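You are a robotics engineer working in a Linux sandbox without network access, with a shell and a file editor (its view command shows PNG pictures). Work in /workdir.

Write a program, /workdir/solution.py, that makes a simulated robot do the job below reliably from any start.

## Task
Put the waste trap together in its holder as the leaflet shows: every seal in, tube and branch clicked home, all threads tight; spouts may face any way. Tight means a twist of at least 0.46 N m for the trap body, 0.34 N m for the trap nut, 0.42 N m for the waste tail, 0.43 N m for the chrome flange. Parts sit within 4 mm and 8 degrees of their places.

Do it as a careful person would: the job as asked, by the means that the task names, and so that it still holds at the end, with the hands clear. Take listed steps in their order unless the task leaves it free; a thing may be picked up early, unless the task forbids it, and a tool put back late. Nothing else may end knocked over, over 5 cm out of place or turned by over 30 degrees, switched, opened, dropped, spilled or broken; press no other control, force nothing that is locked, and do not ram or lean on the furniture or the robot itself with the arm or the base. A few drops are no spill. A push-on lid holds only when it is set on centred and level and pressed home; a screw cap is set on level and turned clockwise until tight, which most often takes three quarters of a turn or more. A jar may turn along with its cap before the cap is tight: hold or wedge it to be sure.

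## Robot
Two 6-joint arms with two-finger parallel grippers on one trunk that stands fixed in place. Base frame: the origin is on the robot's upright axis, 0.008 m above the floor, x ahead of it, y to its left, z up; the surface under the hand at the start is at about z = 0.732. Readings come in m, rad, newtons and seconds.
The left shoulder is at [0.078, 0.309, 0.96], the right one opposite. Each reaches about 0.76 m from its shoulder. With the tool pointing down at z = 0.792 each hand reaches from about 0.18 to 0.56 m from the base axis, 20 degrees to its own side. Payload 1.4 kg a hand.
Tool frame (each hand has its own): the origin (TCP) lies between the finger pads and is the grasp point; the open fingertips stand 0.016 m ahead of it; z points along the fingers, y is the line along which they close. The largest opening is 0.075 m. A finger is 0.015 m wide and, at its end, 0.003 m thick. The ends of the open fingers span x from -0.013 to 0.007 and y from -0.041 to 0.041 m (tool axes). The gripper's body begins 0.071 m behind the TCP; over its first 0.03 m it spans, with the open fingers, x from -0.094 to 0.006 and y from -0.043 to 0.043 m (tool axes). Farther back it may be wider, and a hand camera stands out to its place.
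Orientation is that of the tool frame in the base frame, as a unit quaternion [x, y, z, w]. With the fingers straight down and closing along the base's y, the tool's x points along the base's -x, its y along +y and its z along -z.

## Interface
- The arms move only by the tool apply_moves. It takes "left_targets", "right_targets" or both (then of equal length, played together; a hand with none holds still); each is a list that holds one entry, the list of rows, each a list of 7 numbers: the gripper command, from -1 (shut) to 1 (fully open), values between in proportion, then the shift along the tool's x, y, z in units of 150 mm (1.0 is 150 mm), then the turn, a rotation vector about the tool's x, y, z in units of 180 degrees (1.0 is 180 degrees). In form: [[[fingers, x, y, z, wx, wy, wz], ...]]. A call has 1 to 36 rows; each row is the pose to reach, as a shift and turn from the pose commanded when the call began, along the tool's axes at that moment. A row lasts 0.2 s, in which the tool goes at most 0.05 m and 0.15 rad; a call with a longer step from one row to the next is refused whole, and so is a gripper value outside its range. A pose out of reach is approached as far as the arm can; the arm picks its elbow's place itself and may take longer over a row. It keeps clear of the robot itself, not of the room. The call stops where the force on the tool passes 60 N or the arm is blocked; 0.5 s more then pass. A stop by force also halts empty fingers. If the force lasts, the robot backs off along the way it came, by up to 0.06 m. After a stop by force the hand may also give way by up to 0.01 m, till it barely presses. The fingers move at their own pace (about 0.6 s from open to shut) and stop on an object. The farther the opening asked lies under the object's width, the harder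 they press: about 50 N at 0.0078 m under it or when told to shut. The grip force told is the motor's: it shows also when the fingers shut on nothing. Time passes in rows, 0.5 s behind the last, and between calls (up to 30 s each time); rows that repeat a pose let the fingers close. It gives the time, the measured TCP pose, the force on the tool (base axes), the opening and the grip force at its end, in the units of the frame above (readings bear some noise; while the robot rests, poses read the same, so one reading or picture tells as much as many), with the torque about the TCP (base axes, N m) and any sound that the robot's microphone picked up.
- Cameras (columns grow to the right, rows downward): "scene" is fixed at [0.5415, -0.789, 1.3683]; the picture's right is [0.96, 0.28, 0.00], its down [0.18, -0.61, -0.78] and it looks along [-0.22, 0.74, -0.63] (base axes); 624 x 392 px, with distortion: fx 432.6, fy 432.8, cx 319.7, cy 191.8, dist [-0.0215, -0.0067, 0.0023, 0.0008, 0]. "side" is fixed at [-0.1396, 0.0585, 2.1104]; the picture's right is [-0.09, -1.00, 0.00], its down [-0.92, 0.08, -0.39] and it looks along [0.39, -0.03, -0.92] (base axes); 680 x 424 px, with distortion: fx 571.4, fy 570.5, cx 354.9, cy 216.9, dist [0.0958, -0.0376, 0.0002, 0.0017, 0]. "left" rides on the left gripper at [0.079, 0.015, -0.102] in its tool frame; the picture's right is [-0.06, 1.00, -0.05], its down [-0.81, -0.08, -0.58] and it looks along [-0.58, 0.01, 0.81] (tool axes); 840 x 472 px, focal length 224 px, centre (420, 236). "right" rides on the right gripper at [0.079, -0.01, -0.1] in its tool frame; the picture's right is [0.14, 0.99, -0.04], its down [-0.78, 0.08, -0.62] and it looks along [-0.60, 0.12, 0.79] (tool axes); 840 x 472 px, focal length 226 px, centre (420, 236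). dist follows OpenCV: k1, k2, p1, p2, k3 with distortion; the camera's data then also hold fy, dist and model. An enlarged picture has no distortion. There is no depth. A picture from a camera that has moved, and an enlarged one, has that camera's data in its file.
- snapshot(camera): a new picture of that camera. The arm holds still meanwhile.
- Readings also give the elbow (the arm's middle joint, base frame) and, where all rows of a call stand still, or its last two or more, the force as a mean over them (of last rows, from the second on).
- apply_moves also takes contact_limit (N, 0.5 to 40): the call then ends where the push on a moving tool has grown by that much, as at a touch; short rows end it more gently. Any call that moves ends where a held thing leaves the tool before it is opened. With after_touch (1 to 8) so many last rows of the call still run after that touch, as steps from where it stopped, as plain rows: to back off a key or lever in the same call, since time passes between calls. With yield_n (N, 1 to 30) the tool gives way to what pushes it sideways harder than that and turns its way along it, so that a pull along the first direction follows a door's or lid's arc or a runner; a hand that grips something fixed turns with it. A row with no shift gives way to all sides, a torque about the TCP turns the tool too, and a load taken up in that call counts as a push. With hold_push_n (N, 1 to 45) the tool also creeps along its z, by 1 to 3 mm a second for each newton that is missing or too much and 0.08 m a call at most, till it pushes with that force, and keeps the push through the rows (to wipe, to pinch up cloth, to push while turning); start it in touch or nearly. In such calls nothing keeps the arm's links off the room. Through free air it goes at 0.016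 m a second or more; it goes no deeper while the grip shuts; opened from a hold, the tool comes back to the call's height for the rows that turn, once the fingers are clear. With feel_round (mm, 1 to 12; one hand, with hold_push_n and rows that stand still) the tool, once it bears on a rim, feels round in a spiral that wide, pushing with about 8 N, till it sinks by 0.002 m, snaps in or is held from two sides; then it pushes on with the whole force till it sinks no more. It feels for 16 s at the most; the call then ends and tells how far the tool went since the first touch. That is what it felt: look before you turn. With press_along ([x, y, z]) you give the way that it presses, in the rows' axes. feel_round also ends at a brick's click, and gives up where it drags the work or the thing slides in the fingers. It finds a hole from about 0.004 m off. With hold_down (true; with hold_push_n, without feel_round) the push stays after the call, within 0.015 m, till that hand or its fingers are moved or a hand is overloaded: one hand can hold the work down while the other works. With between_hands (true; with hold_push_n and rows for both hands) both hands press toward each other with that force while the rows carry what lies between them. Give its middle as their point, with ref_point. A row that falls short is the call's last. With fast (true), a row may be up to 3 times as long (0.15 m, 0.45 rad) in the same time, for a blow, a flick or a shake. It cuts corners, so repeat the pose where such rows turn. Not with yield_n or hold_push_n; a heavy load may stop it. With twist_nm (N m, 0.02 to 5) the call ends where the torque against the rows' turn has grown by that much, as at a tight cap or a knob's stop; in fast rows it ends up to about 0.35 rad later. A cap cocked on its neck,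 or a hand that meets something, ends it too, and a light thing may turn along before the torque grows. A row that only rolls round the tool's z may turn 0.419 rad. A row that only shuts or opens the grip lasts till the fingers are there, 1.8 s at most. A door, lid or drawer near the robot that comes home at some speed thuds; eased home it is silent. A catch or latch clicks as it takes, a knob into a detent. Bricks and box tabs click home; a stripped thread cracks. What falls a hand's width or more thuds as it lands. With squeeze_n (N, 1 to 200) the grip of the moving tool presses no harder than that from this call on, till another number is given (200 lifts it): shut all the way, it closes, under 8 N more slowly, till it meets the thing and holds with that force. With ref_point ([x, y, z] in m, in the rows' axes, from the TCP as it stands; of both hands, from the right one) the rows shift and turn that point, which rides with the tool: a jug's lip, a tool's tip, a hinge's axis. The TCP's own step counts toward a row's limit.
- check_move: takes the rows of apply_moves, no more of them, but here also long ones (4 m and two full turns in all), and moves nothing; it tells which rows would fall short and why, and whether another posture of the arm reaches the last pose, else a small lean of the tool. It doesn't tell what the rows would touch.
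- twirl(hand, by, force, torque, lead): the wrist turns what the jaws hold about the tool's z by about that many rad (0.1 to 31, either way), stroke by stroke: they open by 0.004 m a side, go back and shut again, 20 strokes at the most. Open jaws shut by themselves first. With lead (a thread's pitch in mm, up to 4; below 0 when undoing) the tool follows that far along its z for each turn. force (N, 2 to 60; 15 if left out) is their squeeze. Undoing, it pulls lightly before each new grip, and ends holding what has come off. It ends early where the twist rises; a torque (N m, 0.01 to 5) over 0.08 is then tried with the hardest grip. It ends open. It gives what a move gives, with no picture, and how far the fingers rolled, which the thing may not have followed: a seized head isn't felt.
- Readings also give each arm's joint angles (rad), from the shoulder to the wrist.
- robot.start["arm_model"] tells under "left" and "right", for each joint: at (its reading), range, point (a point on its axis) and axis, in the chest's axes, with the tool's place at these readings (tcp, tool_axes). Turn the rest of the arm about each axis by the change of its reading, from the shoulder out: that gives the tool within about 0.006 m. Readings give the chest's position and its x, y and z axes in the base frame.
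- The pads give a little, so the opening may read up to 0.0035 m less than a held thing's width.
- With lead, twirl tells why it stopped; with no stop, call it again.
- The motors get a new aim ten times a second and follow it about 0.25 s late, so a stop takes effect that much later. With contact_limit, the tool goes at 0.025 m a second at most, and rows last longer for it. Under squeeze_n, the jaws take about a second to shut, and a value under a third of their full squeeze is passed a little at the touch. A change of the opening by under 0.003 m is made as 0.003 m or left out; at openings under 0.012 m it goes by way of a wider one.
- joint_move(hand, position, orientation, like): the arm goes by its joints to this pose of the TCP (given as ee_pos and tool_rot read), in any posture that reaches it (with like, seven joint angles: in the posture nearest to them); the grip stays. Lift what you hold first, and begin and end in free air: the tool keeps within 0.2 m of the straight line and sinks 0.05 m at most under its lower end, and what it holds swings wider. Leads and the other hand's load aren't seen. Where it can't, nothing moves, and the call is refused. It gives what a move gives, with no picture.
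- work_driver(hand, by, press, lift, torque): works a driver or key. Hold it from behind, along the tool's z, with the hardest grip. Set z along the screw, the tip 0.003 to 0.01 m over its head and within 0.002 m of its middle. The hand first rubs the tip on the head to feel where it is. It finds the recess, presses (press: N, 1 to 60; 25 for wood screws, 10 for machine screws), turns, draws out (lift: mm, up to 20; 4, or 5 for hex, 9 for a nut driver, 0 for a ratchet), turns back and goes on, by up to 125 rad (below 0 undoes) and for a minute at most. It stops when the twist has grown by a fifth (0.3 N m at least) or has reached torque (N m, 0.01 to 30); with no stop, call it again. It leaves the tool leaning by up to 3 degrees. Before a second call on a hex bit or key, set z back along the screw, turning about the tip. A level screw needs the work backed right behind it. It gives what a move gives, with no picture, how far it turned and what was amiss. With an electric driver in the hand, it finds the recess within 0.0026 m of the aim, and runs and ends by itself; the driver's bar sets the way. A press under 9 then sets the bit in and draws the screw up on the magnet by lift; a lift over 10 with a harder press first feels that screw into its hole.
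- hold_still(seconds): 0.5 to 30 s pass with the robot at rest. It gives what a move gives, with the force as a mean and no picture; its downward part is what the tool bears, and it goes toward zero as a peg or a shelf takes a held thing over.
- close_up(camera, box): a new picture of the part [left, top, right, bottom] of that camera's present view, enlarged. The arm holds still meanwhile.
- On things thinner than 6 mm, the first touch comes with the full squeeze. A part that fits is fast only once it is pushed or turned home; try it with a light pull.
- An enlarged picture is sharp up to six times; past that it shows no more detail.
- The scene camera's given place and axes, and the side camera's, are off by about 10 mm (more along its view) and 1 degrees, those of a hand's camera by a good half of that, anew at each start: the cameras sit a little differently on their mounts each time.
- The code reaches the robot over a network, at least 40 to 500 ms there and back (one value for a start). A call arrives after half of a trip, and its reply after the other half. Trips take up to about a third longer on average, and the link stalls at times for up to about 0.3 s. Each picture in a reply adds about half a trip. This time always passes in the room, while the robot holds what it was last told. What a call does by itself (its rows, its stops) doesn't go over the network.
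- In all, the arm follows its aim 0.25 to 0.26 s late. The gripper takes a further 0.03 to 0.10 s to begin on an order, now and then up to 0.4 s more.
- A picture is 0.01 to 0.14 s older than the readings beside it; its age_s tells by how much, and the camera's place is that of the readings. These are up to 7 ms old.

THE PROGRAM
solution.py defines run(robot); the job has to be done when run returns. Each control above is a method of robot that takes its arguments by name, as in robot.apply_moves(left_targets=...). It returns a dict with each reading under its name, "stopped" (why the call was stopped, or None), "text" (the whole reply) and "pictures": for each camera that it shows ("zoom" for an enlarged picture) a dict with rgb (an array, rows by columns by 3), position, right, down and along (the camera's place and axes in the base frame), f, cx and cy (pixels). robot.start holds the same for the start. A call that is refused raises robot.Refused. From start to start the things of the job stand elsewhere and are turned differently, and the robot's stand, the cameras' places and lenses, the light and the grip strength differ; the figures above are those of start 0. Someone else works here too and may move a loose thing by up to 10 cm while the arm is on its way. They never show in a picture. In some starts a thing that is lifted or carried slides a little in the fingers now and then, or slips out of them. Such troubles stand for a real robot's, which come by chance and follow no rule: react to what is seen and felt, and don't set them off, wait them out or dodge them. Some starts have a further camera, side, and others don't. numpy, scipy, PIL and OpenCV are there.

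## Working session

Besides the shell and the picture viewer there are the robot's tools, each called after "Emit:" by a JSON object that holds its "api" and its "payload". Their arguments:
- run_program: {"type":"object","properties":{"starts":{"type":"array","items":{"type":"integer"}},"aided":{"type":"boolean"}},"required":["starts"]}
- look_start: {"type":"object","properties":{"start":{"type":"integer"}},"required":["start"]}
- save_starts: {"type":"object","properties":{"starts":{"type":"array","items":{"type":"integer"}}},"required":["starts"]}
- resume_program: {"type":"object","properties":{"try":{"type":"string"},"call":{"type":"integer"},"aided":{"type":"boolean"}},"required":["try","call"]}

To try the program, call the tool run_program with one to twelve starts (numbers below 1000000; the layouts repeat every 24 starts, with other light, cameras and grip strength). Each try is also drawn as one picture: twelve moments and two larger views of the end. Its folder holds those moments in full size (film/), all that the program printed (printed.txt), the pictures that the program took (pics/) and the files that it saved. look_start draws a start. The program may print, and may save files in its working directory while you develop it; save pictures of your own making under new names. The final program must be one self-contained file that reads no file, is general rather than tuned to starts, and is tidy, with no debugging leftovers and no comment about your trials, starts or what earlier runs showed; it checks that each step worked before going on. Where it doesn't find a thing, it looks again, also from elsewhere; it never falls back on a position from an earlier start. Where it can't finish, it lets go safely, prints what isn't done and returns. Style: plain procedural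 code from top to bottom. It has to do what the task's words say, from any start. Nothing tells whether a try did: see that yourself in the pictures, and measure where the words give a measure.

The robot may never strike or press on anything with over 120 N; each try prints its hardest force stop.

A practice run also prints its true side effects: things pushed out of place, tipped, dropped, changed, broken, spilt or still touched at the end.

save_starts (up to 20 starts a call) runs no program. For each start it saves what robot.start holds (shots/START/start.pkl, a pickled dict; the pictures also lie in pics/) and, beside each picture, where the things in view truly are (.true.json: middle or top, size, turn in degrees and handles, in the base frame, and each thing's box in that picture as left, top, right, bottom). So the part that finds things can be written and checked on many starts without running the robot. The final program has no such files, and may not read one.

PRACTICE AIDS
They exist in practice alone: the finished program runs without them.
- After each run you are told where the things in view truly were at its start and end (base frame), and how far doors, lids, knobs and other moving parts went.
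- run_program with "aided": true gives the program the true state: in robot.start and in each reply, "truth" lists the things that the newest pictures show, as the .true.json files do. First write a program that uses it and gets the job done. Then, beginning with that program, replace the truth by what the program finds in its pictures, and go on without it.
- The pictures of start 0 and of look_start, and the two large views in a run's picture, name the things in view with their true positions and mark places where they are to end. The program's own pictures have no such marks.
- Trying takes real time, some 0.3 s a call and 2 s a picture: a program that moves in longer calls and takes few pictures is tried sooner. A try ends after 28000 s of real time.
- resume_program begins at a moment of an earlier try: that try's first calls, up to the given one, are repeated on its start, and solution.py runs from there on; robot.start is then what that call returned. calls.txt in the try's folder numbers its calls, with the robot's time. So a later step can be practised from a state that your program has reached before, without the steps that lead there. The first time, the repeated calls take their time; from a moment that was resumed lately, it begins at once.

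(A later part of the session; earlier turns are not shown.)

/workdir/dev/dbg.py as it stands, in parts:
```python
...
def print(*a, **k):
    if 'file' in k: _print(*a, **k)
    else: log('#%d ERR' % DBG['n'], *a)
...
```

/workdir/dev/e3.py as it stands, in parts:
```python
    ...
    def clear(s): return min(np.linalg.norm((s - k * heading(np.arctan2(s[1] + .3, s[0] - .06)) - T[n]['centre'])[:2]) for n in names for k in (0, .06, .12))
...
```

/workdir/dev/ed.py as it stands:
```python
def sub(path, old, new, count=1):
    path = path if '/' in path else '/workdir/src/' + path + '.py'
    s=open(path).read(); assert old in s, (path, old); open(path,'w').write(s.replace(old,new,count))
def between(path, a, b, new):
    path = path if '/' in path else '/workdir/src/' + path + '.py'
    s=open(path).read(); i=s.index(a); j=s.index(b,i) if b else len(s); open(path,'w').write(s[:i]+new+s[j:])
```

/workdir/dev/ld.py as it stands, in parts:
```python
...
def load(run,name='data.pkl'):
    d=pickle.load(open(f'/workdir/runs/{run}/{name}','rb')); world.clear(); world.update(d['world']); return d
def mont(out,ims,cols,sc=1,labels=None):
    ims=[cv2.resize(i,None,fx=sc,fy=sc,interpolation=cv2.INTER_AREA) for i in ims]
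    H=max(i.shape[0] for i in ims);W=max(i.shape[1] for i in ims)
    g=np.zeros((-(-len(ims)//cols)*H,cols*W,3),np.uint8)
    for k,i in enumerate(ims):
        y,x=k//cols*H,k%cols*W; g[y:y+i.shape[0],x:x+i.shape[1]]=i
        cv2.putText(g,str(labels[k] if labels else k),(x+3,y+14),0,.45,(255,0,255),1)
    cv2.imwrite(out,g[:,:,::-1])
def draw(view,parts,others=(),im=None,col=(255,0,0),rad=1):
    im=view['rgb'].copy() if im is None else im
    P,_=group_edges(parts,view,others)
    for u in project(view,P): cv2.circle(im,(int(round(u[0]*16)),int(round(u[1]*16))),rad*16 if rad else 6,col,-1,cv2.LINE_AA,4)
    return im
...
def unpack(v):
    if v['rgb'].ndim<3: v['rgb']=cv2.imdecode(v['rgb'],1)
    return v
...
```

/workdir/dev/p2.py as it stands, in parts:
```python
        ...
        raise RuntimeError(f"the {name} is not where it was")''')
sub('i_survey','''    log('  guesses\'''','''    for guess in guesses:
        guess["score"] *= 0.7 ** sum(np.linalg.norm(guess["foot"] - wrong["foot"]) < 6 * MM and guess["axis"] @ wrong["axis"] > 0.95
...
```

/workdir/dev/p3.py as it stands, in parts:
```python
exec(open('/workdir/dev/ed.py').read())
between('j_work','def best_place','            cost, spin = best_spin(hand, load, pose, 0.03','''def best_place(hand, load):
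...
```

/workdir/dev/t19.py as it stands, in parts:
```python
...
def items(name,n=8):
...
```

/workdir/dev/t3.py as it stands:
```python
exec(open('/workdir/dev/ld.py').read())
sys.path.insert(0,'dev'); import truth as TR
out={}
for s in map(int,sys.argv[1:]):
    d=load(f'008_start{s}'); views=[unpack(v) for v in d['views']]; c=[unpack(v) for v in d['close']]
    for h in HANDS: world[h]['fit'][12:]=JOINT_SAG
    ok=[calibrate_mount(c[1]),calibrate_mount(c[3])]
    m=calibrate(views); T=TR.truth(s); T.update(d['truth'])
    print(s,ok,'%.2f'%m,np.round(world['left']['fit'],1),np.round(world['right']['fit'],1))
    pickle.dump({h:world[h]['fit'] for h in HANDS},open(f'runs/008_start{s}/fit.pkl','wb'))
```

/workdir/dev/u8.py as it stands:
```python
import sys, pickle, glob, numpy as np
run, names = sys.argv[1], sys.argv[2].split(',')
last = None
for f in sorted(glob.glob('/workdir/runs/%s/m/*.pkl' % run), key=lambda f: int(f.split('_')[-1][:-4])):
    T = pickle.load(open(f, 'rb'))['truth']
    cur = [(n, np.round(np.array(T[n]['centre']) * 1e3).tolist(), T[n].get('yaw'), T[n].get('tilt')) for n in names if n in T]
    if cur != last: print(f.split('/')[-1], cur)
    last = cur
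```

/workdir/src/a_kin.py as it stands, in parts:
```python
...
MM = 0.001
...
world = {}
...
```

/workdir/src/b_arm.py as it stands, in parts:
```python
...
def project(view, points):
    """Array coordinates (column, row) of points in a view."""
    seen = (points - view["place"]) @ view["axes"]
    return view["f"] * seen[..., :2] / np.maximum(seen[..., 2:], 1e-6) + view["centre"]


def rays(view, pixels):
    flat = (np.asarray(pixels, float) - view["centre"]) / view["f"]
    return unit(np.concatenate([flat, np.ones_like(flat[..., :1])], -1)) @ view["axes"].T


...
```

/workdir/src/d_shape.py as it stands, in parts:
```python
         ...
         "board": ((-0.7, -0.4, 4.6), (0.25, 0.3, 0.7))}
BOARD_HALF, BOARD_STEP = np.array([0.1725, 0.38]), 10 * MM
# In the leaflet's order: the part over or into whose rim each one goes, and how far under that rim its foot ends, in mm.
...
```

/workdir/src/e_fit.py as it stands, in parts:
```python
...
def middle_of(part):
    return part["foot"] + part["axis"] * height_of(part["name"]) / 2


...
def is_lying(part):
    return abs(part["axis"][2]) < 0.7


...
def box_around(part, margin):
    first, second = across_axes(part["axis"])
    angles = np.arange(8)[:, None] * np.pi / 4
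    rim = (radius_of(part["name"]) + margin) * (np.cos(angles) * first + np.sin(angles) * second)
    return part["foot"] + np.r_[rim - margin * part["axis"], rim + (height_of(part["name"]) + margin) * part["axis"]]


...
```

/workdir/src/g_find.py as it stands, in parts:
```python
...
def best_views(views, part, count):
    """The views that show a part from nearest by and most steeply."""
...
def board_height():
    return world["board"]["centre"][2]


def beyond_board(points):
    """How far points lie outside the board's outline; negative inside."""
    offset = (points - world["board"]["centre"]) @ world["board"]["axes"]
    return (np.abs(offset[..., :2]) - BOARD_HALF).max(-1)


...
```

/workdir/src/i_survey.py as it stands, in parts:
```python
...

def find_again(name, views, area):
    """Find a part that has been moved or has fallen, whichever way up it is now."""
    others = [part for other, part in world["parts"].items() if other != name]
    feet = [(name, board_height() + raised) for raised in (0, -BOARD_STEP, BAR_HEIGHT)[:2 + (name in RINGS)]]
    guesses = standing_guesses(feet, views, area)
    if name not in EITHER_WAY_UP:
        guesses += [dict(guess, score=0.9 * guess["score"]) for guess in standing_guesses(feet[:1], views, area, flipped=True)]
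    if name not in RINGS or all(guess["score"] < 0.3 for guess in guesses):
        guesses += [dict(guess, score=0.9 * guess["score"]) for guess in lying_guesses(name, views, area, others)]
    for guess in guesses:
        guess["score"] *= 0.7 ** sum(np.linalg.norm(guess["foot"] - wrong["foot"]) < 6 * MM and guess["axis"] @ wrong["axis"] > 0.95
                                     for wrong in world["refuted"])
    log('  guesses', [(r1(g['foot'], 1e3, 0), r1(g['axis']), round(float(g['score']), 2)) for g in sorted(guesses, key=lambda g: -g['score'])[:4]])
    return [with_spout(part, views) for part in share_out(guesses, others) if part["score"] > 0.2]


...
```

View /workdir/dev/a.png

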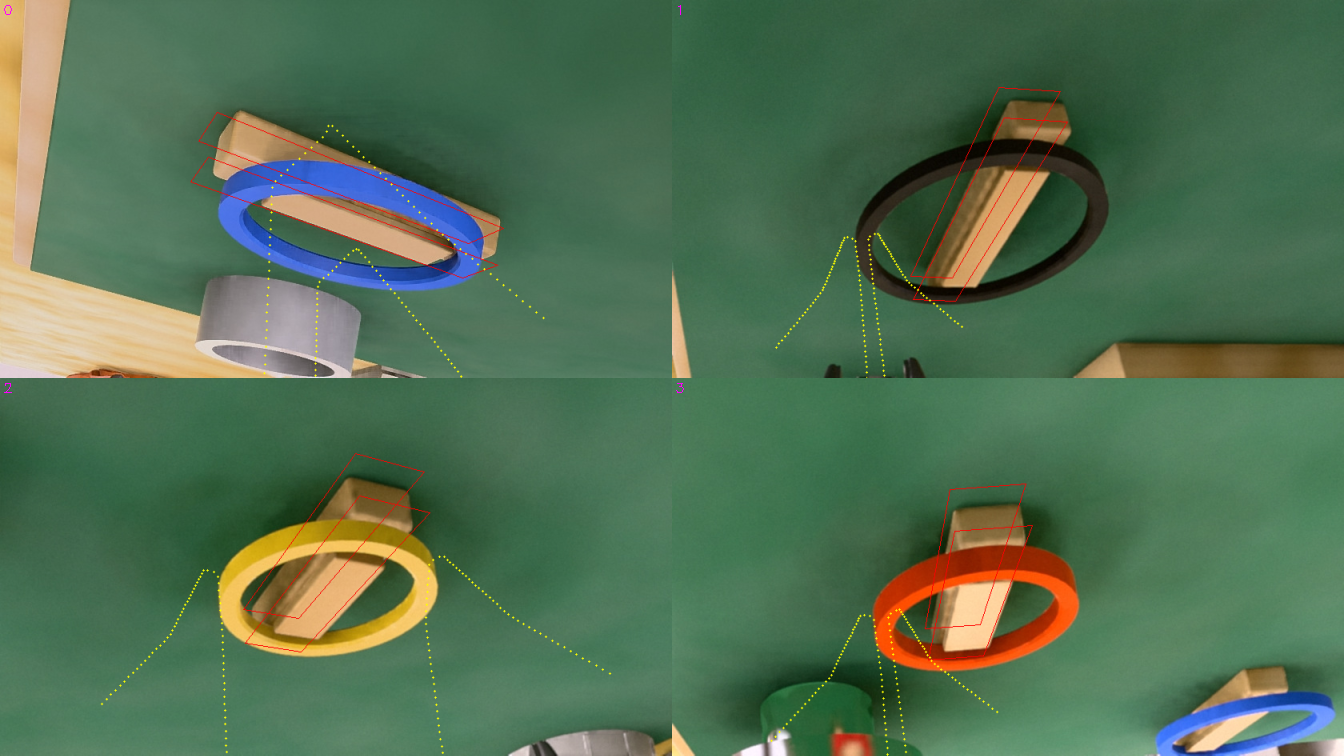

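```bash
cd /workdir && python3 - <<'EOF'
exec(open('/workdir/dev/ed.py').read())
sub('i_survey','''def find_again(name, views, area):
    """Find a part that has been moved or has fallen, whichever way up it is now."""
    others = [part for other, part in world["parts"].items() if other != name]
''','''def painted_out(parts, view):
    """A view in which some parts are painted over in the board's colour."""
    rgb = view["rgb"].copy()
    for part in parts:
        points = np.r_[box_around(part, 2 * MM), box_around(part, -6 * MM) + 0.03 * part["spout"]]
        if ((points - view["place"]) @ view["axes"][:, 2]).min() > 0.02:
            cv2.fillConvexPoly(rgb, cv2.convexHull(np.int32(project(view, points))), BOARD_COLOUR)
    return dict({key: value for key, value in view.items() if key != "maps"}, rgb=rgb)


def find_again(name, views, area):
    """Find a part that has been moved or has fallen, whichever way up it is now."""
    others = [part for other, part in world["parts"].items() if other != name]
    views = [painted_out(others, view) for view in views]
''')
sub('d_shape','BOARD_HALF, BOARD_STEP = np.array([0.1725, 0.38]), 10 * MM','BOARD_HALF, BOARD_STEP, BOARD_COLOUR = np.array([0.1725, 0.38]), 10 * MM, (39, 89, 57)')
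EOF
cat > /tmp/t4.py <<'EOF'
exec(open('/workdir/dev/ld.py').read())
import re
G=[]
def log(*a): G.append(a[1])
def r1(v, k=1, d=1): return np.round(np.asarray(v) * k, d).tolist()
for s in sys.argv[1:]:
  run='042_start'+s; old=None
  for l in open(f'/workdir/runs/{run}/log.txt'):
    if l.startswith('  guesses'): old=eval(l[10:])
    m=re.match(r'#(\d+) SEARCHED (.*) true',l)
    if not m or not os.path.exists(f'/workdir/runs/{run}/views{m[1]}.pkl'): continue
    name=m[2]; views,w,T=pickle.load(open(f'/workdir/runs/{run}/views{m[1]}.pkl','rb')); world.clear(); world.update(w); world['refuted']=[]; views=[unpack(v) for v in views]
    c=np.array(T[name]['centre'])-T['trap cup']['centre']+middle_of(world['parts']['trap cup'])
    R=[rays(v,v['centre']+[0,-.35*v['f']]) for v in views]; spot=np.mean([v['place']+r*(board_height()-v['place'][2])/r[2] for v,r in zip(views,R)],0)
    f=find_again(name,views,np.array([spot[:2]-.18,spot[:2]+.18]))
    print(s,m[1],name,'t',T[name]['tilt'],'old',[g[2] for g in old[:2]],'new',[(round(np.linalg.norm(np.array(g[0][:2])-c[:2]*1e3)),g[1][2],g[2]) for g in G[-1]],flush=True)
EOF
(python3 /tmp/t4.py 48 50 52 53 55 > /tmp/a1 2>&1 & python3 /tmp/t4.py 59 60 62 63 64 65 70 > /tmp/a2 2>&1; wait); cat /tmp/a1 /tmp/a2 | sed -e 's/\.0,/,/g' -e 's/, / /g'
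```

```text
48 99 black cup seal t 17 old [0.22 0.19] new [(2 1 0.22) (150 0 0.17) (7 1 0.15) (179 1 0.12)]
48 275 red pipe seal t 0 old [0.85 0.69] new [(4 1 0.88) (2 1 0.68) (3 1 0.47) (38 1 0.02)]
48 424 hose branch t 57 old [0.39 0.28] new [(133 0.1 0.33) (27 0.1 0.31) (151 1 0.25) (19 1 0.24)]
48 581 overflow collar t 0 old [0.44 0.4] new [(13 1 0.46) (11 1 0.38) (187 1 0.12) (202 0 0.11)]
48 708 basin stopper t 0 old [0.62 0.54] new [(3 1 0.58) (5 1 0.52) (7 -1 0.29) (4 0.6 0.26)]
50 203 dip tube t 0 old [0.59 0.53] new [(2 1 0.62) (2 -1 0.58) (2 1 0.34) (217 0 0.31)]
50 305 trap nut t 0 old [1.53 0.8] new [(1 1 1.54) (3 -1 0.79) (3 1 0.74) (19 0 0.28)]
50 420 waste tail t 180 old [0.75 0.64] new [(156 0 0.81) (274 -0.2 0.56) (6 -1 0.27) (166 1 0.26)]
50 430 waste tail t 180 old [0.39 0.36] new [(378 1 0.38) (368 0 0.35) (282 0 0.35) (353 1 0.3)]
52 79 black cup seal t 11 old [0.4 0.33] new [(8 1 0.44) (6 1 0.3) (7 1 0.21) (159 1 0.11)]
52 136 trap body t 0 old [0.31 0.3] new [(10 1 0.3) (9 1 0.28) (229 0 0.27) (254 0 0.24)]
52 331 yellow slip ring t 23 old [0.44 0.35] new [(13 1 0.31) (15 1 0.27) (14 1 0.15) (177 1 0.09)]
52 472 blue washer t 0 old [0.75 0.73] new [(11 1 0.73) (13 1 0.65) (14 1 0.24) (53 1 0.02)]
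52 630 orange sink seal t 0 old [1.35 0.75] new [(8 1 1.43) (8 1 0.76) (8 1 0.74) (51 1 0.03)]
53 80 black cup seal t 0 old [0.25 0.23] new [(1 1 0.3) (2 1 0.18) (3 1 0.15) (160 1 0.07)]
53 244 red pipe seal t 0 old [0.4 0.39] new [(4 1 0.46) (2 1 0.42) (8 1 0.19) (157 1 0.02)]
53 382 hose branch t 82 old [1.1 0.43] new [(28 0.1 0.95) (16 1 0.23) (10 -1 0.23) (17 1 0.21)]
53 418 hose branch t 82 old [0.88 0.34] new [(30 0.1 0.92) (18 1 0.34) (20 1 0.21) (10 -1 0.2)]
53 493 blue washer t 0 old [0.9 0.5] new [(14 1 1.25) (13 1 0.5) (13 1 0.21) (56 1 0.03)]
55 103 trap body t 0 old [0.59 0.46] new [(13 1 0.6) (13 1 0.42) (26 0 0.17) (229 1 0.16)]
55 193 dip tube t 0 old [0.59 0.58] new [(8 1 0.36) (8 -1 0.32) (8 1 0.27) (138 0 0.25)]
55 209 dip tube t 0 old [0.37 0.33] new [(278 0 0.35) (271 1 0.1) (161 0 0.09) (269 -1 0.08)]
55 229 dip tube t 0 old [0.37 0.15] new [(259 0 0.37) (284 0 0.37) (305 1 0.11) (334 1 0.1)]
55 249 dip tube t 0 old [0.25 0.17] new [(284 0 0.39) (260 0 0.38) (272 1 0.11) (326 1 0.1)]
55 282 dip tube t 0 old [0.59 0.57] new [(8 -1 0.46) (8 1 0.45) (8 1 0.41) (131 0 0.23)]
55 514 trap nut t 0 old [0.68 0.53] new [(2 1 0.7) (2 -1 0.33) (283 0 0.31) (3 1 0.29)]
55 639 waste tail t 143 old [0.35 0.26] new [(20 -0.2 0.33) (11 -1 0.27) (12 1 0.26) (106 1 0.21)]
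55 647 waste tail t 143 old [0.31 0.3] new [(12 1 0.39) (17 -1 0.29) (70 -0.2 0.24) (14 1 0.24)]
55 655 waste tail t 143 old [0.29 0.28] new [(12 1 0.37) (17 -1 0.3) (11 1 0.3) (155 1 0.18)]
55 668 waste tail t 143 old [0.27 0.21] new [(11 1 0.42) (11 1 0.3) (18 -1 0.29) (20 -0.2 0.18)]
55 676 waste tail t 143 old [0.29 0.24] new [(9 1 0.39) (18 -1 0.29) (15 1 0.26) (149 1 0.21)]
55 684 waste tail t 143 old [0.31 0.28] new [(9 1 0.44) (13 1 0.32) (14 -1 0.29) (179 1 0.19)]
55 692 waste tail t 143 old [0.2 0.2] new [(12 1 0.38) (18 -1 0.29) (14 1 0.23) (166 1 0.19)]
59 111 trap body t 0 old [0.79 0.43] new [(9 1 0.78) (285 0 0.42) (15 1 0.41) (21 0 0.28)]
59 284 yellow slip ring t 0 old [1.4 0.73] new [(2 1 1.45) (2 1 0.72) (1 1 0.64) (113 1 0.15)]
59 469 blue washer t 0 old [1.23 1.08] new [(3 1 1.32) (3 1 1.04) (7 1 0.38) (44 1 0.04)]
59 656 orange sink seal t 0 old [0.92 0.59] new [(3 1 0.92) (2 1 0.57) (3 1 0.57) (54 1 0.01)]
60 81 black cup seal t 0 old [0.54 0.29] new [(2 1 0.54) (2 1 0.31) (3 1 0.23) (149 1 0.12)]
60 228 red pipe seal t 0 old [0.92 0.51] new [(2 1 0.97) (3 1 0.55) (9 1 0.37) (243 1 0.05)]
60 345 hose branch t 0 old [1.02 0.61] new [(15 1 0.79) (15 -1 0.52) (13 1 0.41) (229 0.1 0.19)]
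60 477 overflow collar t 90 old [1 0.24] new [(243 0 0.99) (13 0 0.99) (184 0 0.26) (226 0 0.25)]
60 666 basin stopper t 34 old [0.46 0.41] new [(8 -0.7 0.53) (7 1 0.42) (12 1 0.34) (2 -1 0.32)]
62 197 dip tube t 90 old [0.82 0.72] new [(34 0 0.51) (109 1 0.36) (126 0 0.35) (109 -1 0.32)]
62 403 trap nut t 0 old [1.37 0.7] new [(3 1 1.43) (3 -1 0.7) (4 1 0.62) (151 0 0.23)]
62 511 waste tail t 0 old [1.05 0.37] new [(6 1 1.06) (232 0 0.39) (10 1 0.37) (12 -1 0.34)]
62 598 orange sink seal t 13 old [0.69 0.64] new [(6 1 0.64) (6 1 0.64) (5 1 0.27) (40 1 0.02)]
62 647 chrome flange t 180 old [0.69 0.56] new [(5 -1 0.59) (6 1 0.41) (222 0.6 0.32) (6 1 0.23)]
62 655 chrome flange t 180 old [0.75 0.65] new [(4 -1 0.73) (5 1 0.63) (12 1 0.49) (169 0 0.21)]
62 679 chrome flange t 56 old [1.08 0.31] new [(15 0.6 0.99) (135 0.6 0.32) (185 0.6 0.3) (150 1 0.27)]
63 117 trap body t 0 old [0.7 0.63] new [(28 1 0.65) (7 1 0.59) (15 0 0.29) (14 1 0.28)]
63 412 yellow slip ring t 0 old [1.1 0.66] new [(4 1 1.2) (3 1 0.61) (4 1 0.51) (153 1 0.22)]
64 80 black cup seal t 15 old [0.38 0.37] new [(138 0 0.44) (3 1 0.29) (2 1 0.28) (1 1 0.15)]
64 260 red pipe seal t 0 old [1 0.58] new [(2 1 1.03) (2 1 0.51) (0 1 0.26) (37 1 0.01)]
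64 404 hose branch t 82 old [1.17 0.33] new [(29 0.1 1.14) (16 -1 0.32) (137 1 0.22) (83 0.1 0.22)]
64 421 hose branch t 82 old [1.18 0.28] new [(31 0.1 1.21) (97 1 0.27) (17 1 0.23) (21 1 0.21)]
64 557 overflow collar t 0 old [0.94 0.73] new [(10 1 0.94) (11 1 0.75) (140 1 0.19) (95 0 0.12)]
64 578 overflow collar t 0 old [0.94 0.61] new [(10 1 0.91) (11 1 0.6) (133 1 0.18) (22 0 0.13)]
64 693 basin stopper t 131 old [0.71 0.26] new [(9 -0.7 0.71) (3 -1 0.27) (3 1 0.2) (3 1 0.2)]
64 743 basin stopper t 0 old [0.67 0.39] new [(6 1 0.63) (7 1 0.38) (5 -1 0.26) (7 -0.7 0.25)]
65 225 dip tube t 90 old [0.53 0.38] new [(38 0 0.65) (317 0 0.41) (272 0 0.38) (189 0 0.34)]
70 101 trap body t 0 old [0.43 0.38] new [(20 1 0.4) (20 1 0.38) (295 0 0.18) (180 0 0.16)]
70 279 yellow slip ring t 0 old [1.13 0.73] new [(7 1 1.11) (10 1 0.77) (8 1 0.57) (259 1 0.14)]
70 422 blue washer t 0 old [0.99 0.72] new [(13 1 0.97) (11 1 0.63) (13 1 0.44) (54 1 0.03)]
70 546 orange sink seal t 0 old [0.67 0.44] new [(9 1 0.66) (9 1 0.44) (9 1 0.35) (159 1 0.04)]
70 596 chrome flange t 0 old [1.34 0.64] new [(9 1 1.29) (8 1 0.63) (9 -1 0.34) (14 0 0.34)]
```

```bash
cd /workdir && cat > /tmp/t5.py <<'EOF'
exec(open('/workdir/dev/ld.py').read())
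def log(*a): print(*a)
def r1(v, k=1, d=1): return np.round(np.asarray(v) * k, d).tolist()
ims=[]
for s,n,name in [(50,420,'waste tail'),(60,477,'overflow collar'),(64,80,'black cup seal'),(55,193,'dip tube')]:
    views,w,T=pickle.load(open(f'/workdir/runs/042_start{s}/views{n}.pkl','rb')); world.clear(); world.update(w); world['refuted']=[]; views=[unpack(v) for v in views]
    R=[rays(v,v['centre']+[0,-.35*v['f']]) for v in views]; spot=np.mean([v['place']+r*(board_height()-v['place'][2])/r[2] for v,r in zip(views,R)],0)
    f=find_again(name,views,np.array([spot[:2]-.18,spot[:2]+.18])); print([len(best_views(views,p,5)) for p in f])
    for v in views: ims.append(draw(v,f,im=painted_out(world['parts'].values(),v)['rgb'],rad=0)[:,120:720])
mont('/workdir/dev/a.png',ims,3,.62)
EOF
python3 /tmp/t5.py
```

```text
  guesses [([442.0, -9.0, 760.0], [-0.9, -0.4, 0.0], 0.81), ([571.0, 215.0, 767.0], [0.4, -0.9, -0.2], 0.56), ([325.0, 88.0, 782.0], [0.0, 0.0, -1.0], 0.27), ([433.0, -32.0, 728.0], [0.0, 0.0, 1.0], 0.26)]
[1]
  guesses [([596.0, 258.0, 772.0], [0.5, -0.9, 0.0], 0.99), ([468.0, 37.0, 776.0], [-0.0, 1.0, 0.0], 0.99), ([533.0, 222.0, 774.0], [0.5, -0.9, 0.0], 0.26), ([363.0, 243.0, 776.0], [-0.7, -0.7, 0.0], 0.25)]
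[1]
  guesses [([226.0, 126.0, 778.0], [-0.2, 1.0, 0.0], 0.44), ([358.0, 156.0, 746.0], [0.0, 0.0, 1.0], 0.29), ([360.0, 156.0, 750.0], [0.0, 0.0, 1.0], 0.28), ([360.0, 158.0, 736.0], [0.0, 0.0, 1.0], 0.15)]
[2]
  guesses [([471.0, -103.0, 745.0], [0.0, 0.0, 1.0], 0.36), ([471.0, -103.0, 815.0], [0.0, 0.0, -1.0], 0.32), ([471.0, -103.0, 739.0], [0.0, 0.0, 1.0], 0.27), ([585.0, -187.0, 759.0], [0.6, 0.8, 0.0], 0.25)]
[3]
```

View /workdir/dev/a.png

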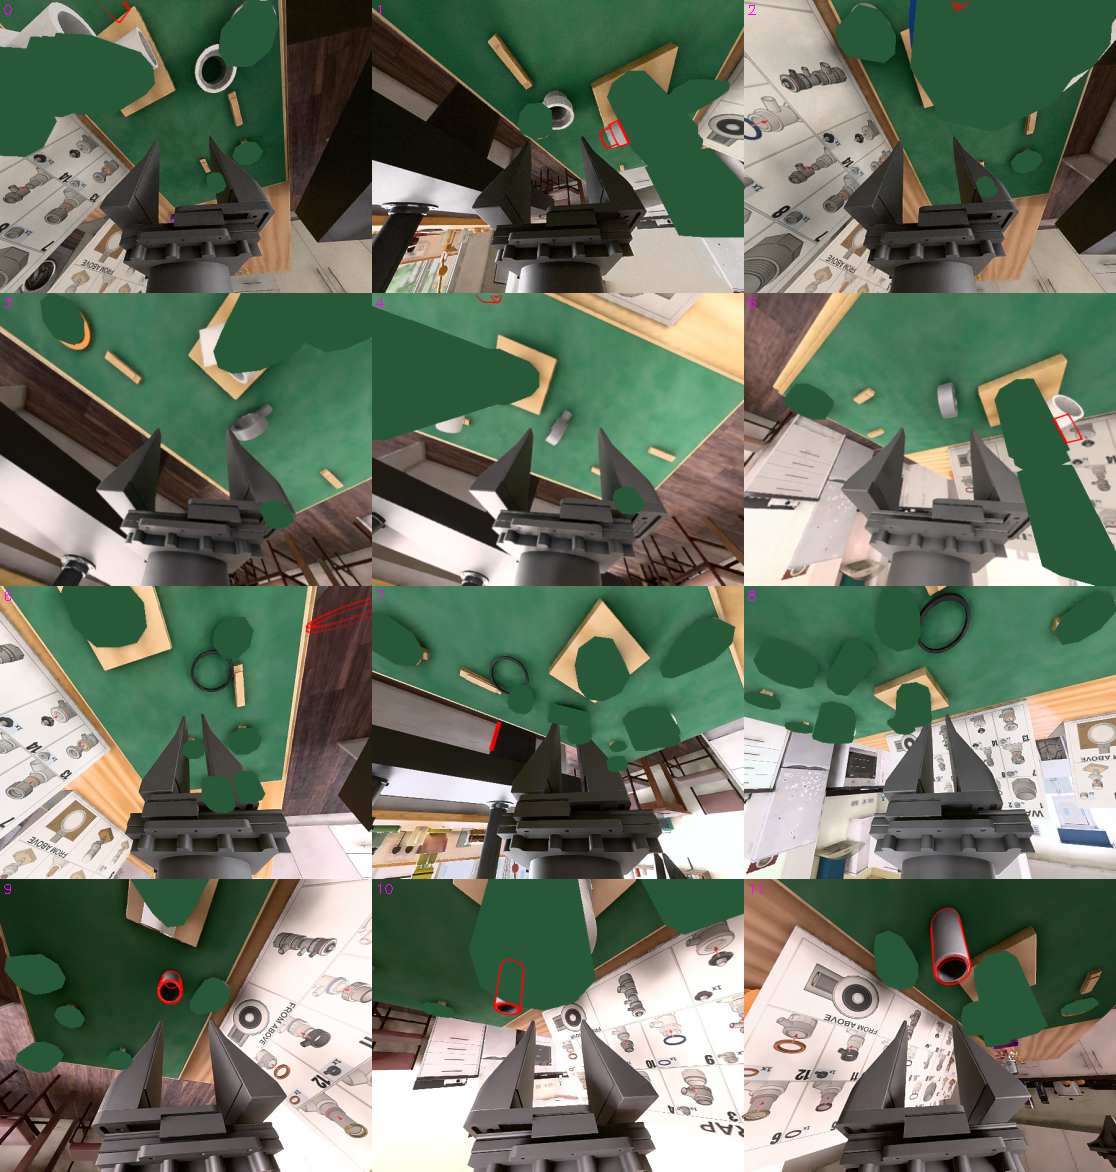

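```bash
cd /workdir && cp dev/src_bak_042/i_survey.py dev/src_bak_042/d_shape.py src/ && python3 - <<'EOF'
exec(open('/workdir/dev/ed.py').read())
between('i_survey','''    for guess in guesses:
        guess["score"] *= 0.7 **''','''    log('  guesses''','''    guesses = [dict(guess, score=guess["score"] * trust_in(guess, views)) for guess in guesses]
''')
sub('i_survey','def find_again(','''def trust_in(guess, views):
    """A guess counts less if few views show it, if it is at the board's edge, or if it has proved wrong before."""
    refuted = sum(np.linalg.norm(middle_of(guess) - middle_of(wrong)) < (20 if is_lying(guess) else 6) * MM
                  and guess["axis"] @ wrong["axis"] > 0.95 for wrong in world["refuted"])
    return (0, 0.35, 0.85, 1)[len(best_views(views, guess, 3))] * 0.7 ** (refuted + int(beyond_board(middle_of(guess)) > 0))


def find_again(''')
EOF
(python3 /tmp/t4.py 48 50 52 53 55 > /tmp/a1 2>&1 & python3 /tmp/t4.py 59 60 62 63 64 65 70 > /tmp/a2 2>&1; wait); cat /tmp/a1 /tmp/a2 | python3 -c "
import sys
for l in sys.stdin:
    a,b=l.split(' new '); g=eval(b); t=[x for x in g if x[0]<40]; f=[x for x in g if x[0]>=40]
    if not t or t[0][2]<.5 or (f and f[0][2]>.3): print(a.split(' old')[0], 'true', t[:2], 'ghost', f[:1])
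"
```

```text
48 99 black cup seal t 17 true [(2, 1.0, 0.21), (7, 1.0, 0.15)] ghost [(150, 0.0, 0.1)]
48 424 hose branch t 57 true [(29, 0.1, 0.39), (19, 1.0, 0.28)] ghost []
48 581 overflow collar t 0 true [(13, 1.0, 0.46), (11, 1.0, 0.38)] ghost [(207, 0.0, 0.17)]
50 305 trap nut t 0 true [(1, 1.0, 1.53), (3, -1.0, 0.78)] ghost [(87, 1.0, 0.39)]
50 420 waste tail t 180 true [(6, -1.0, 0.6), (10, 1.0, 0.27)] ghost [(275, -0.2, 0.33)]
50 430 waste tail t 180 true [] ghost [(378, 1.0, 0.22)]
52 79 black cup seal t 11 true [(8, 1.0, 0.43), (6, 1.0, 0.29)] ghost [(184, 1.0, 0.11)]
52 136 trap body t 0 true [(10, 1.0, 0.3), (9, 1.0, 0.28)] ghost [(145, 1.0, 0.31)]
52 331 yellow slip ring t 23 true [(12, 1.0, 0.46), (15, 1.0, 0.37)] ghost [(177, 1.0, 0.1)]
53 80 black cup seal t 0 true [(1, 1.0, 0.3), (2, 1.0, 0.18)] ghost [(114, 0.0, 0.08)]
53 244 red pipe seal t 0 true [(4, 1.0, 0.46), (2, 1.0, 0.42)] ghost [(157, 1.0, 0.01)]
53 382 hose branch t 82 true [(28, 0.1, 1.09)] ghost [(78, 1.0, 0.43)]
55 209 dip tube t 0 true [] ghost [(202, 1.0, 0.33)]
55 229 dip tube t 0 true [] ghost [(259, 0.0, 0.22)]
55 249 dip tube t 0 true [] ghost [(284, 0.0, 0.23)]
55 514 trap nut t 0 true [(2, 1.0, 0.69), (2, -1.0, 0.33)] ghost [(225, 0.0, 0.43)]
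55 639 waste tail t 143 true [(20, -0.2, 0.23), (11, -1.0, 0.19)] ghost [(257, -1.0, 0.17)]
55 647 waste tail t 143 true [(12, 1.0, 0.27), (17, -1.0, 0.2)] ghost [(70, -0.2, 0.17)]
55 655 waste tail t 143 true [(12, 1.0, 0.26), (17, -1.0, 0.21)] ghost [(88, 0.0, 0.12)]
55 668 waste tail t 143 true [(11, 1.0, 0.29), (11, 1.0, 0.21)] ghost [(87, -0.2, 0.15)]
55 676 waste tail t 143 true [(9, 1.0, 0.27), (18, -1.0, 0.2)] ghost [(149, 1.0, 0.13)]
55 684 waste tail t 143 true [(9, 1.0, 0.31), (13, 1.0, 0.22)] ghost [(160, 0.0, 0.18)]
55 692 waste tail t 143 true [(12, 1.0, 0.27), (18, -1.0, 0.2)] ghost [(146, 1.0, 0.12)]
59 111 trap body t 0 true [(9, 1.0, 0.77), (15, 1.0, 0.41)] ghost [(144, 1.0, 0.41)]
60 345 hose branch t 0 true [(15, 1.0, 1.07), (15, -1.0, 0.62)] ghost [(202, 1.0, 0.33)]
60 666 basin stopper t 34 true [(8, -0.7, 0.36), (7, 1.0, 0.29)] ghost []
62 511 waste tail t 0 true [(6, 1.0, 1.05), (10, 1.0, 0.37)] ghost [(296, -0.2, 0.32)]
62 647 chrome flange t 180 true [(5, -1.0, 0.59), (6, 1.0, 0.41)] ghost [(219, 0.0, 0.31)]
62 655 chrome flange t 180 true [(4, -1.0, 0.25), (5, 1.0, 0.22)] ghost [(167, 1.0, 0.19)]
64 80 black cup seal t 15 true [(2, 1.0, 0.37), (3, 1.0, 0.36)] ghost [(160, 1.0, 0.08)]
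64 421 hose branch t 82 true [(31, 0.1, 1.2), (15, 1.0, 0.23)] ghost [(176, 0.1, 0.36)]
65 225 dip tube t 90 true [(38, 0.0, 0.79)] ghost [(216, 1.0, 0.45)]
70 101 trap body t 0 true [(20, 1.0, 0.47), (20, 1.0, 0.42)] ghost [(87, 1.0, 0.29)]
70 596 chrome flange t 0 true [(9, 1.0, 1.28), (8, 1.0, 0.63)] ghost [(134, 1.0, 0.37)]
```

```bash
cd /workdir && python3 dev/u8.py 042_start55 'trap body' | head -4; python3 dev/u8.py 042_start52 'black cup seal' | head -4; python3 /tmp/t3.py 042_start60:$(ls runs/042_start60/m | cut -d_ -f1 | uniq | awk '$1<373' | tail -1); grep -B3 -A4 '#373 ERR' runs/042_start60/log.txt | cut -c1-120; grep -B3 '#95 ERR' runs/042_start55/log.txt | cut -c1-120; grep -B3 '#71 ERR' runs/042_start52/log.txt | cut -c1-120
```

```text
065_1.pkl [('trap body', [441.0, -214.0, 776.0], 57.0, 0)]
097_14.pkl [('trap body', [420.0, -186.0, 776.0], 90.0, 0)]
112_24.pkl [('trap body', [417.0, -182.0, 814.0], 90.0, 1)]
114_25.pkl [('trap body', [438.0, 15.0, 852.0], 104.0, 2)]
066_1.pkl [('black cup seal', [418.0, 210.0, 754.0], 74.0, 0)]
073_2.pkl [('black cup seal', [395.0, 190.0, 752.0], 28.0, 11)]
086_21.pkl [('black cup seal', [394.0, 191.0, 793.0], 29.0, 13)]
088_22.pkl [('black cup seal', [526.0, 67.0, 829.0], -12.0, 8)]
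042_start60 369 blue washer cost 3.5 right 50 grasp 1.1 spin-board -64 after see 0.9 -64 shift [-0.314 -0.382  0.367] relay 0.3 right 25
CHECKPOINT 365 hose branch
#365 PICK blue washer right lean 50 0 t 676
  settle 1 [0.8, 0.8, 4.6] [-1.1, -0.1, -1.1]
#373 ERR Mishap: the grasp missed the blue washer.
#373 PICK blue washer left lean 50 0 t 690
  settle 2 [1.3, 1.3, 7.1] [0.4, -0.4, -0.1]
#382 picked gap 49.3 off [-0.4, -0.1, -1.9] [0.7, 0.8, -0.8]
#384 joint [-3.5, 0.1, 30.5] 10 F [1.0, -0.0, 0.0] ax [0.6, 0.0] T [-3.0, 0.0, 30.0] t10 ct0
CHECKPOINT 83 black cup seal
#83 PICK trap body right lean 20 0 t 199
  settle 7 [-1.1, 0.5, 11.3] [-1.1, 0.7, 0.7]
#95 ERR Mishap: the grasp missed the trap body.
CHECKPOINT 63 survey
#63 PICK black cup seal left lean 25 1 t 144
  settle 2 [4.1, -0.4, 2.4] [-1.7, -0.1, -0.1]
#71 ERR Mishap: the grasp missed the black cup seal.
```

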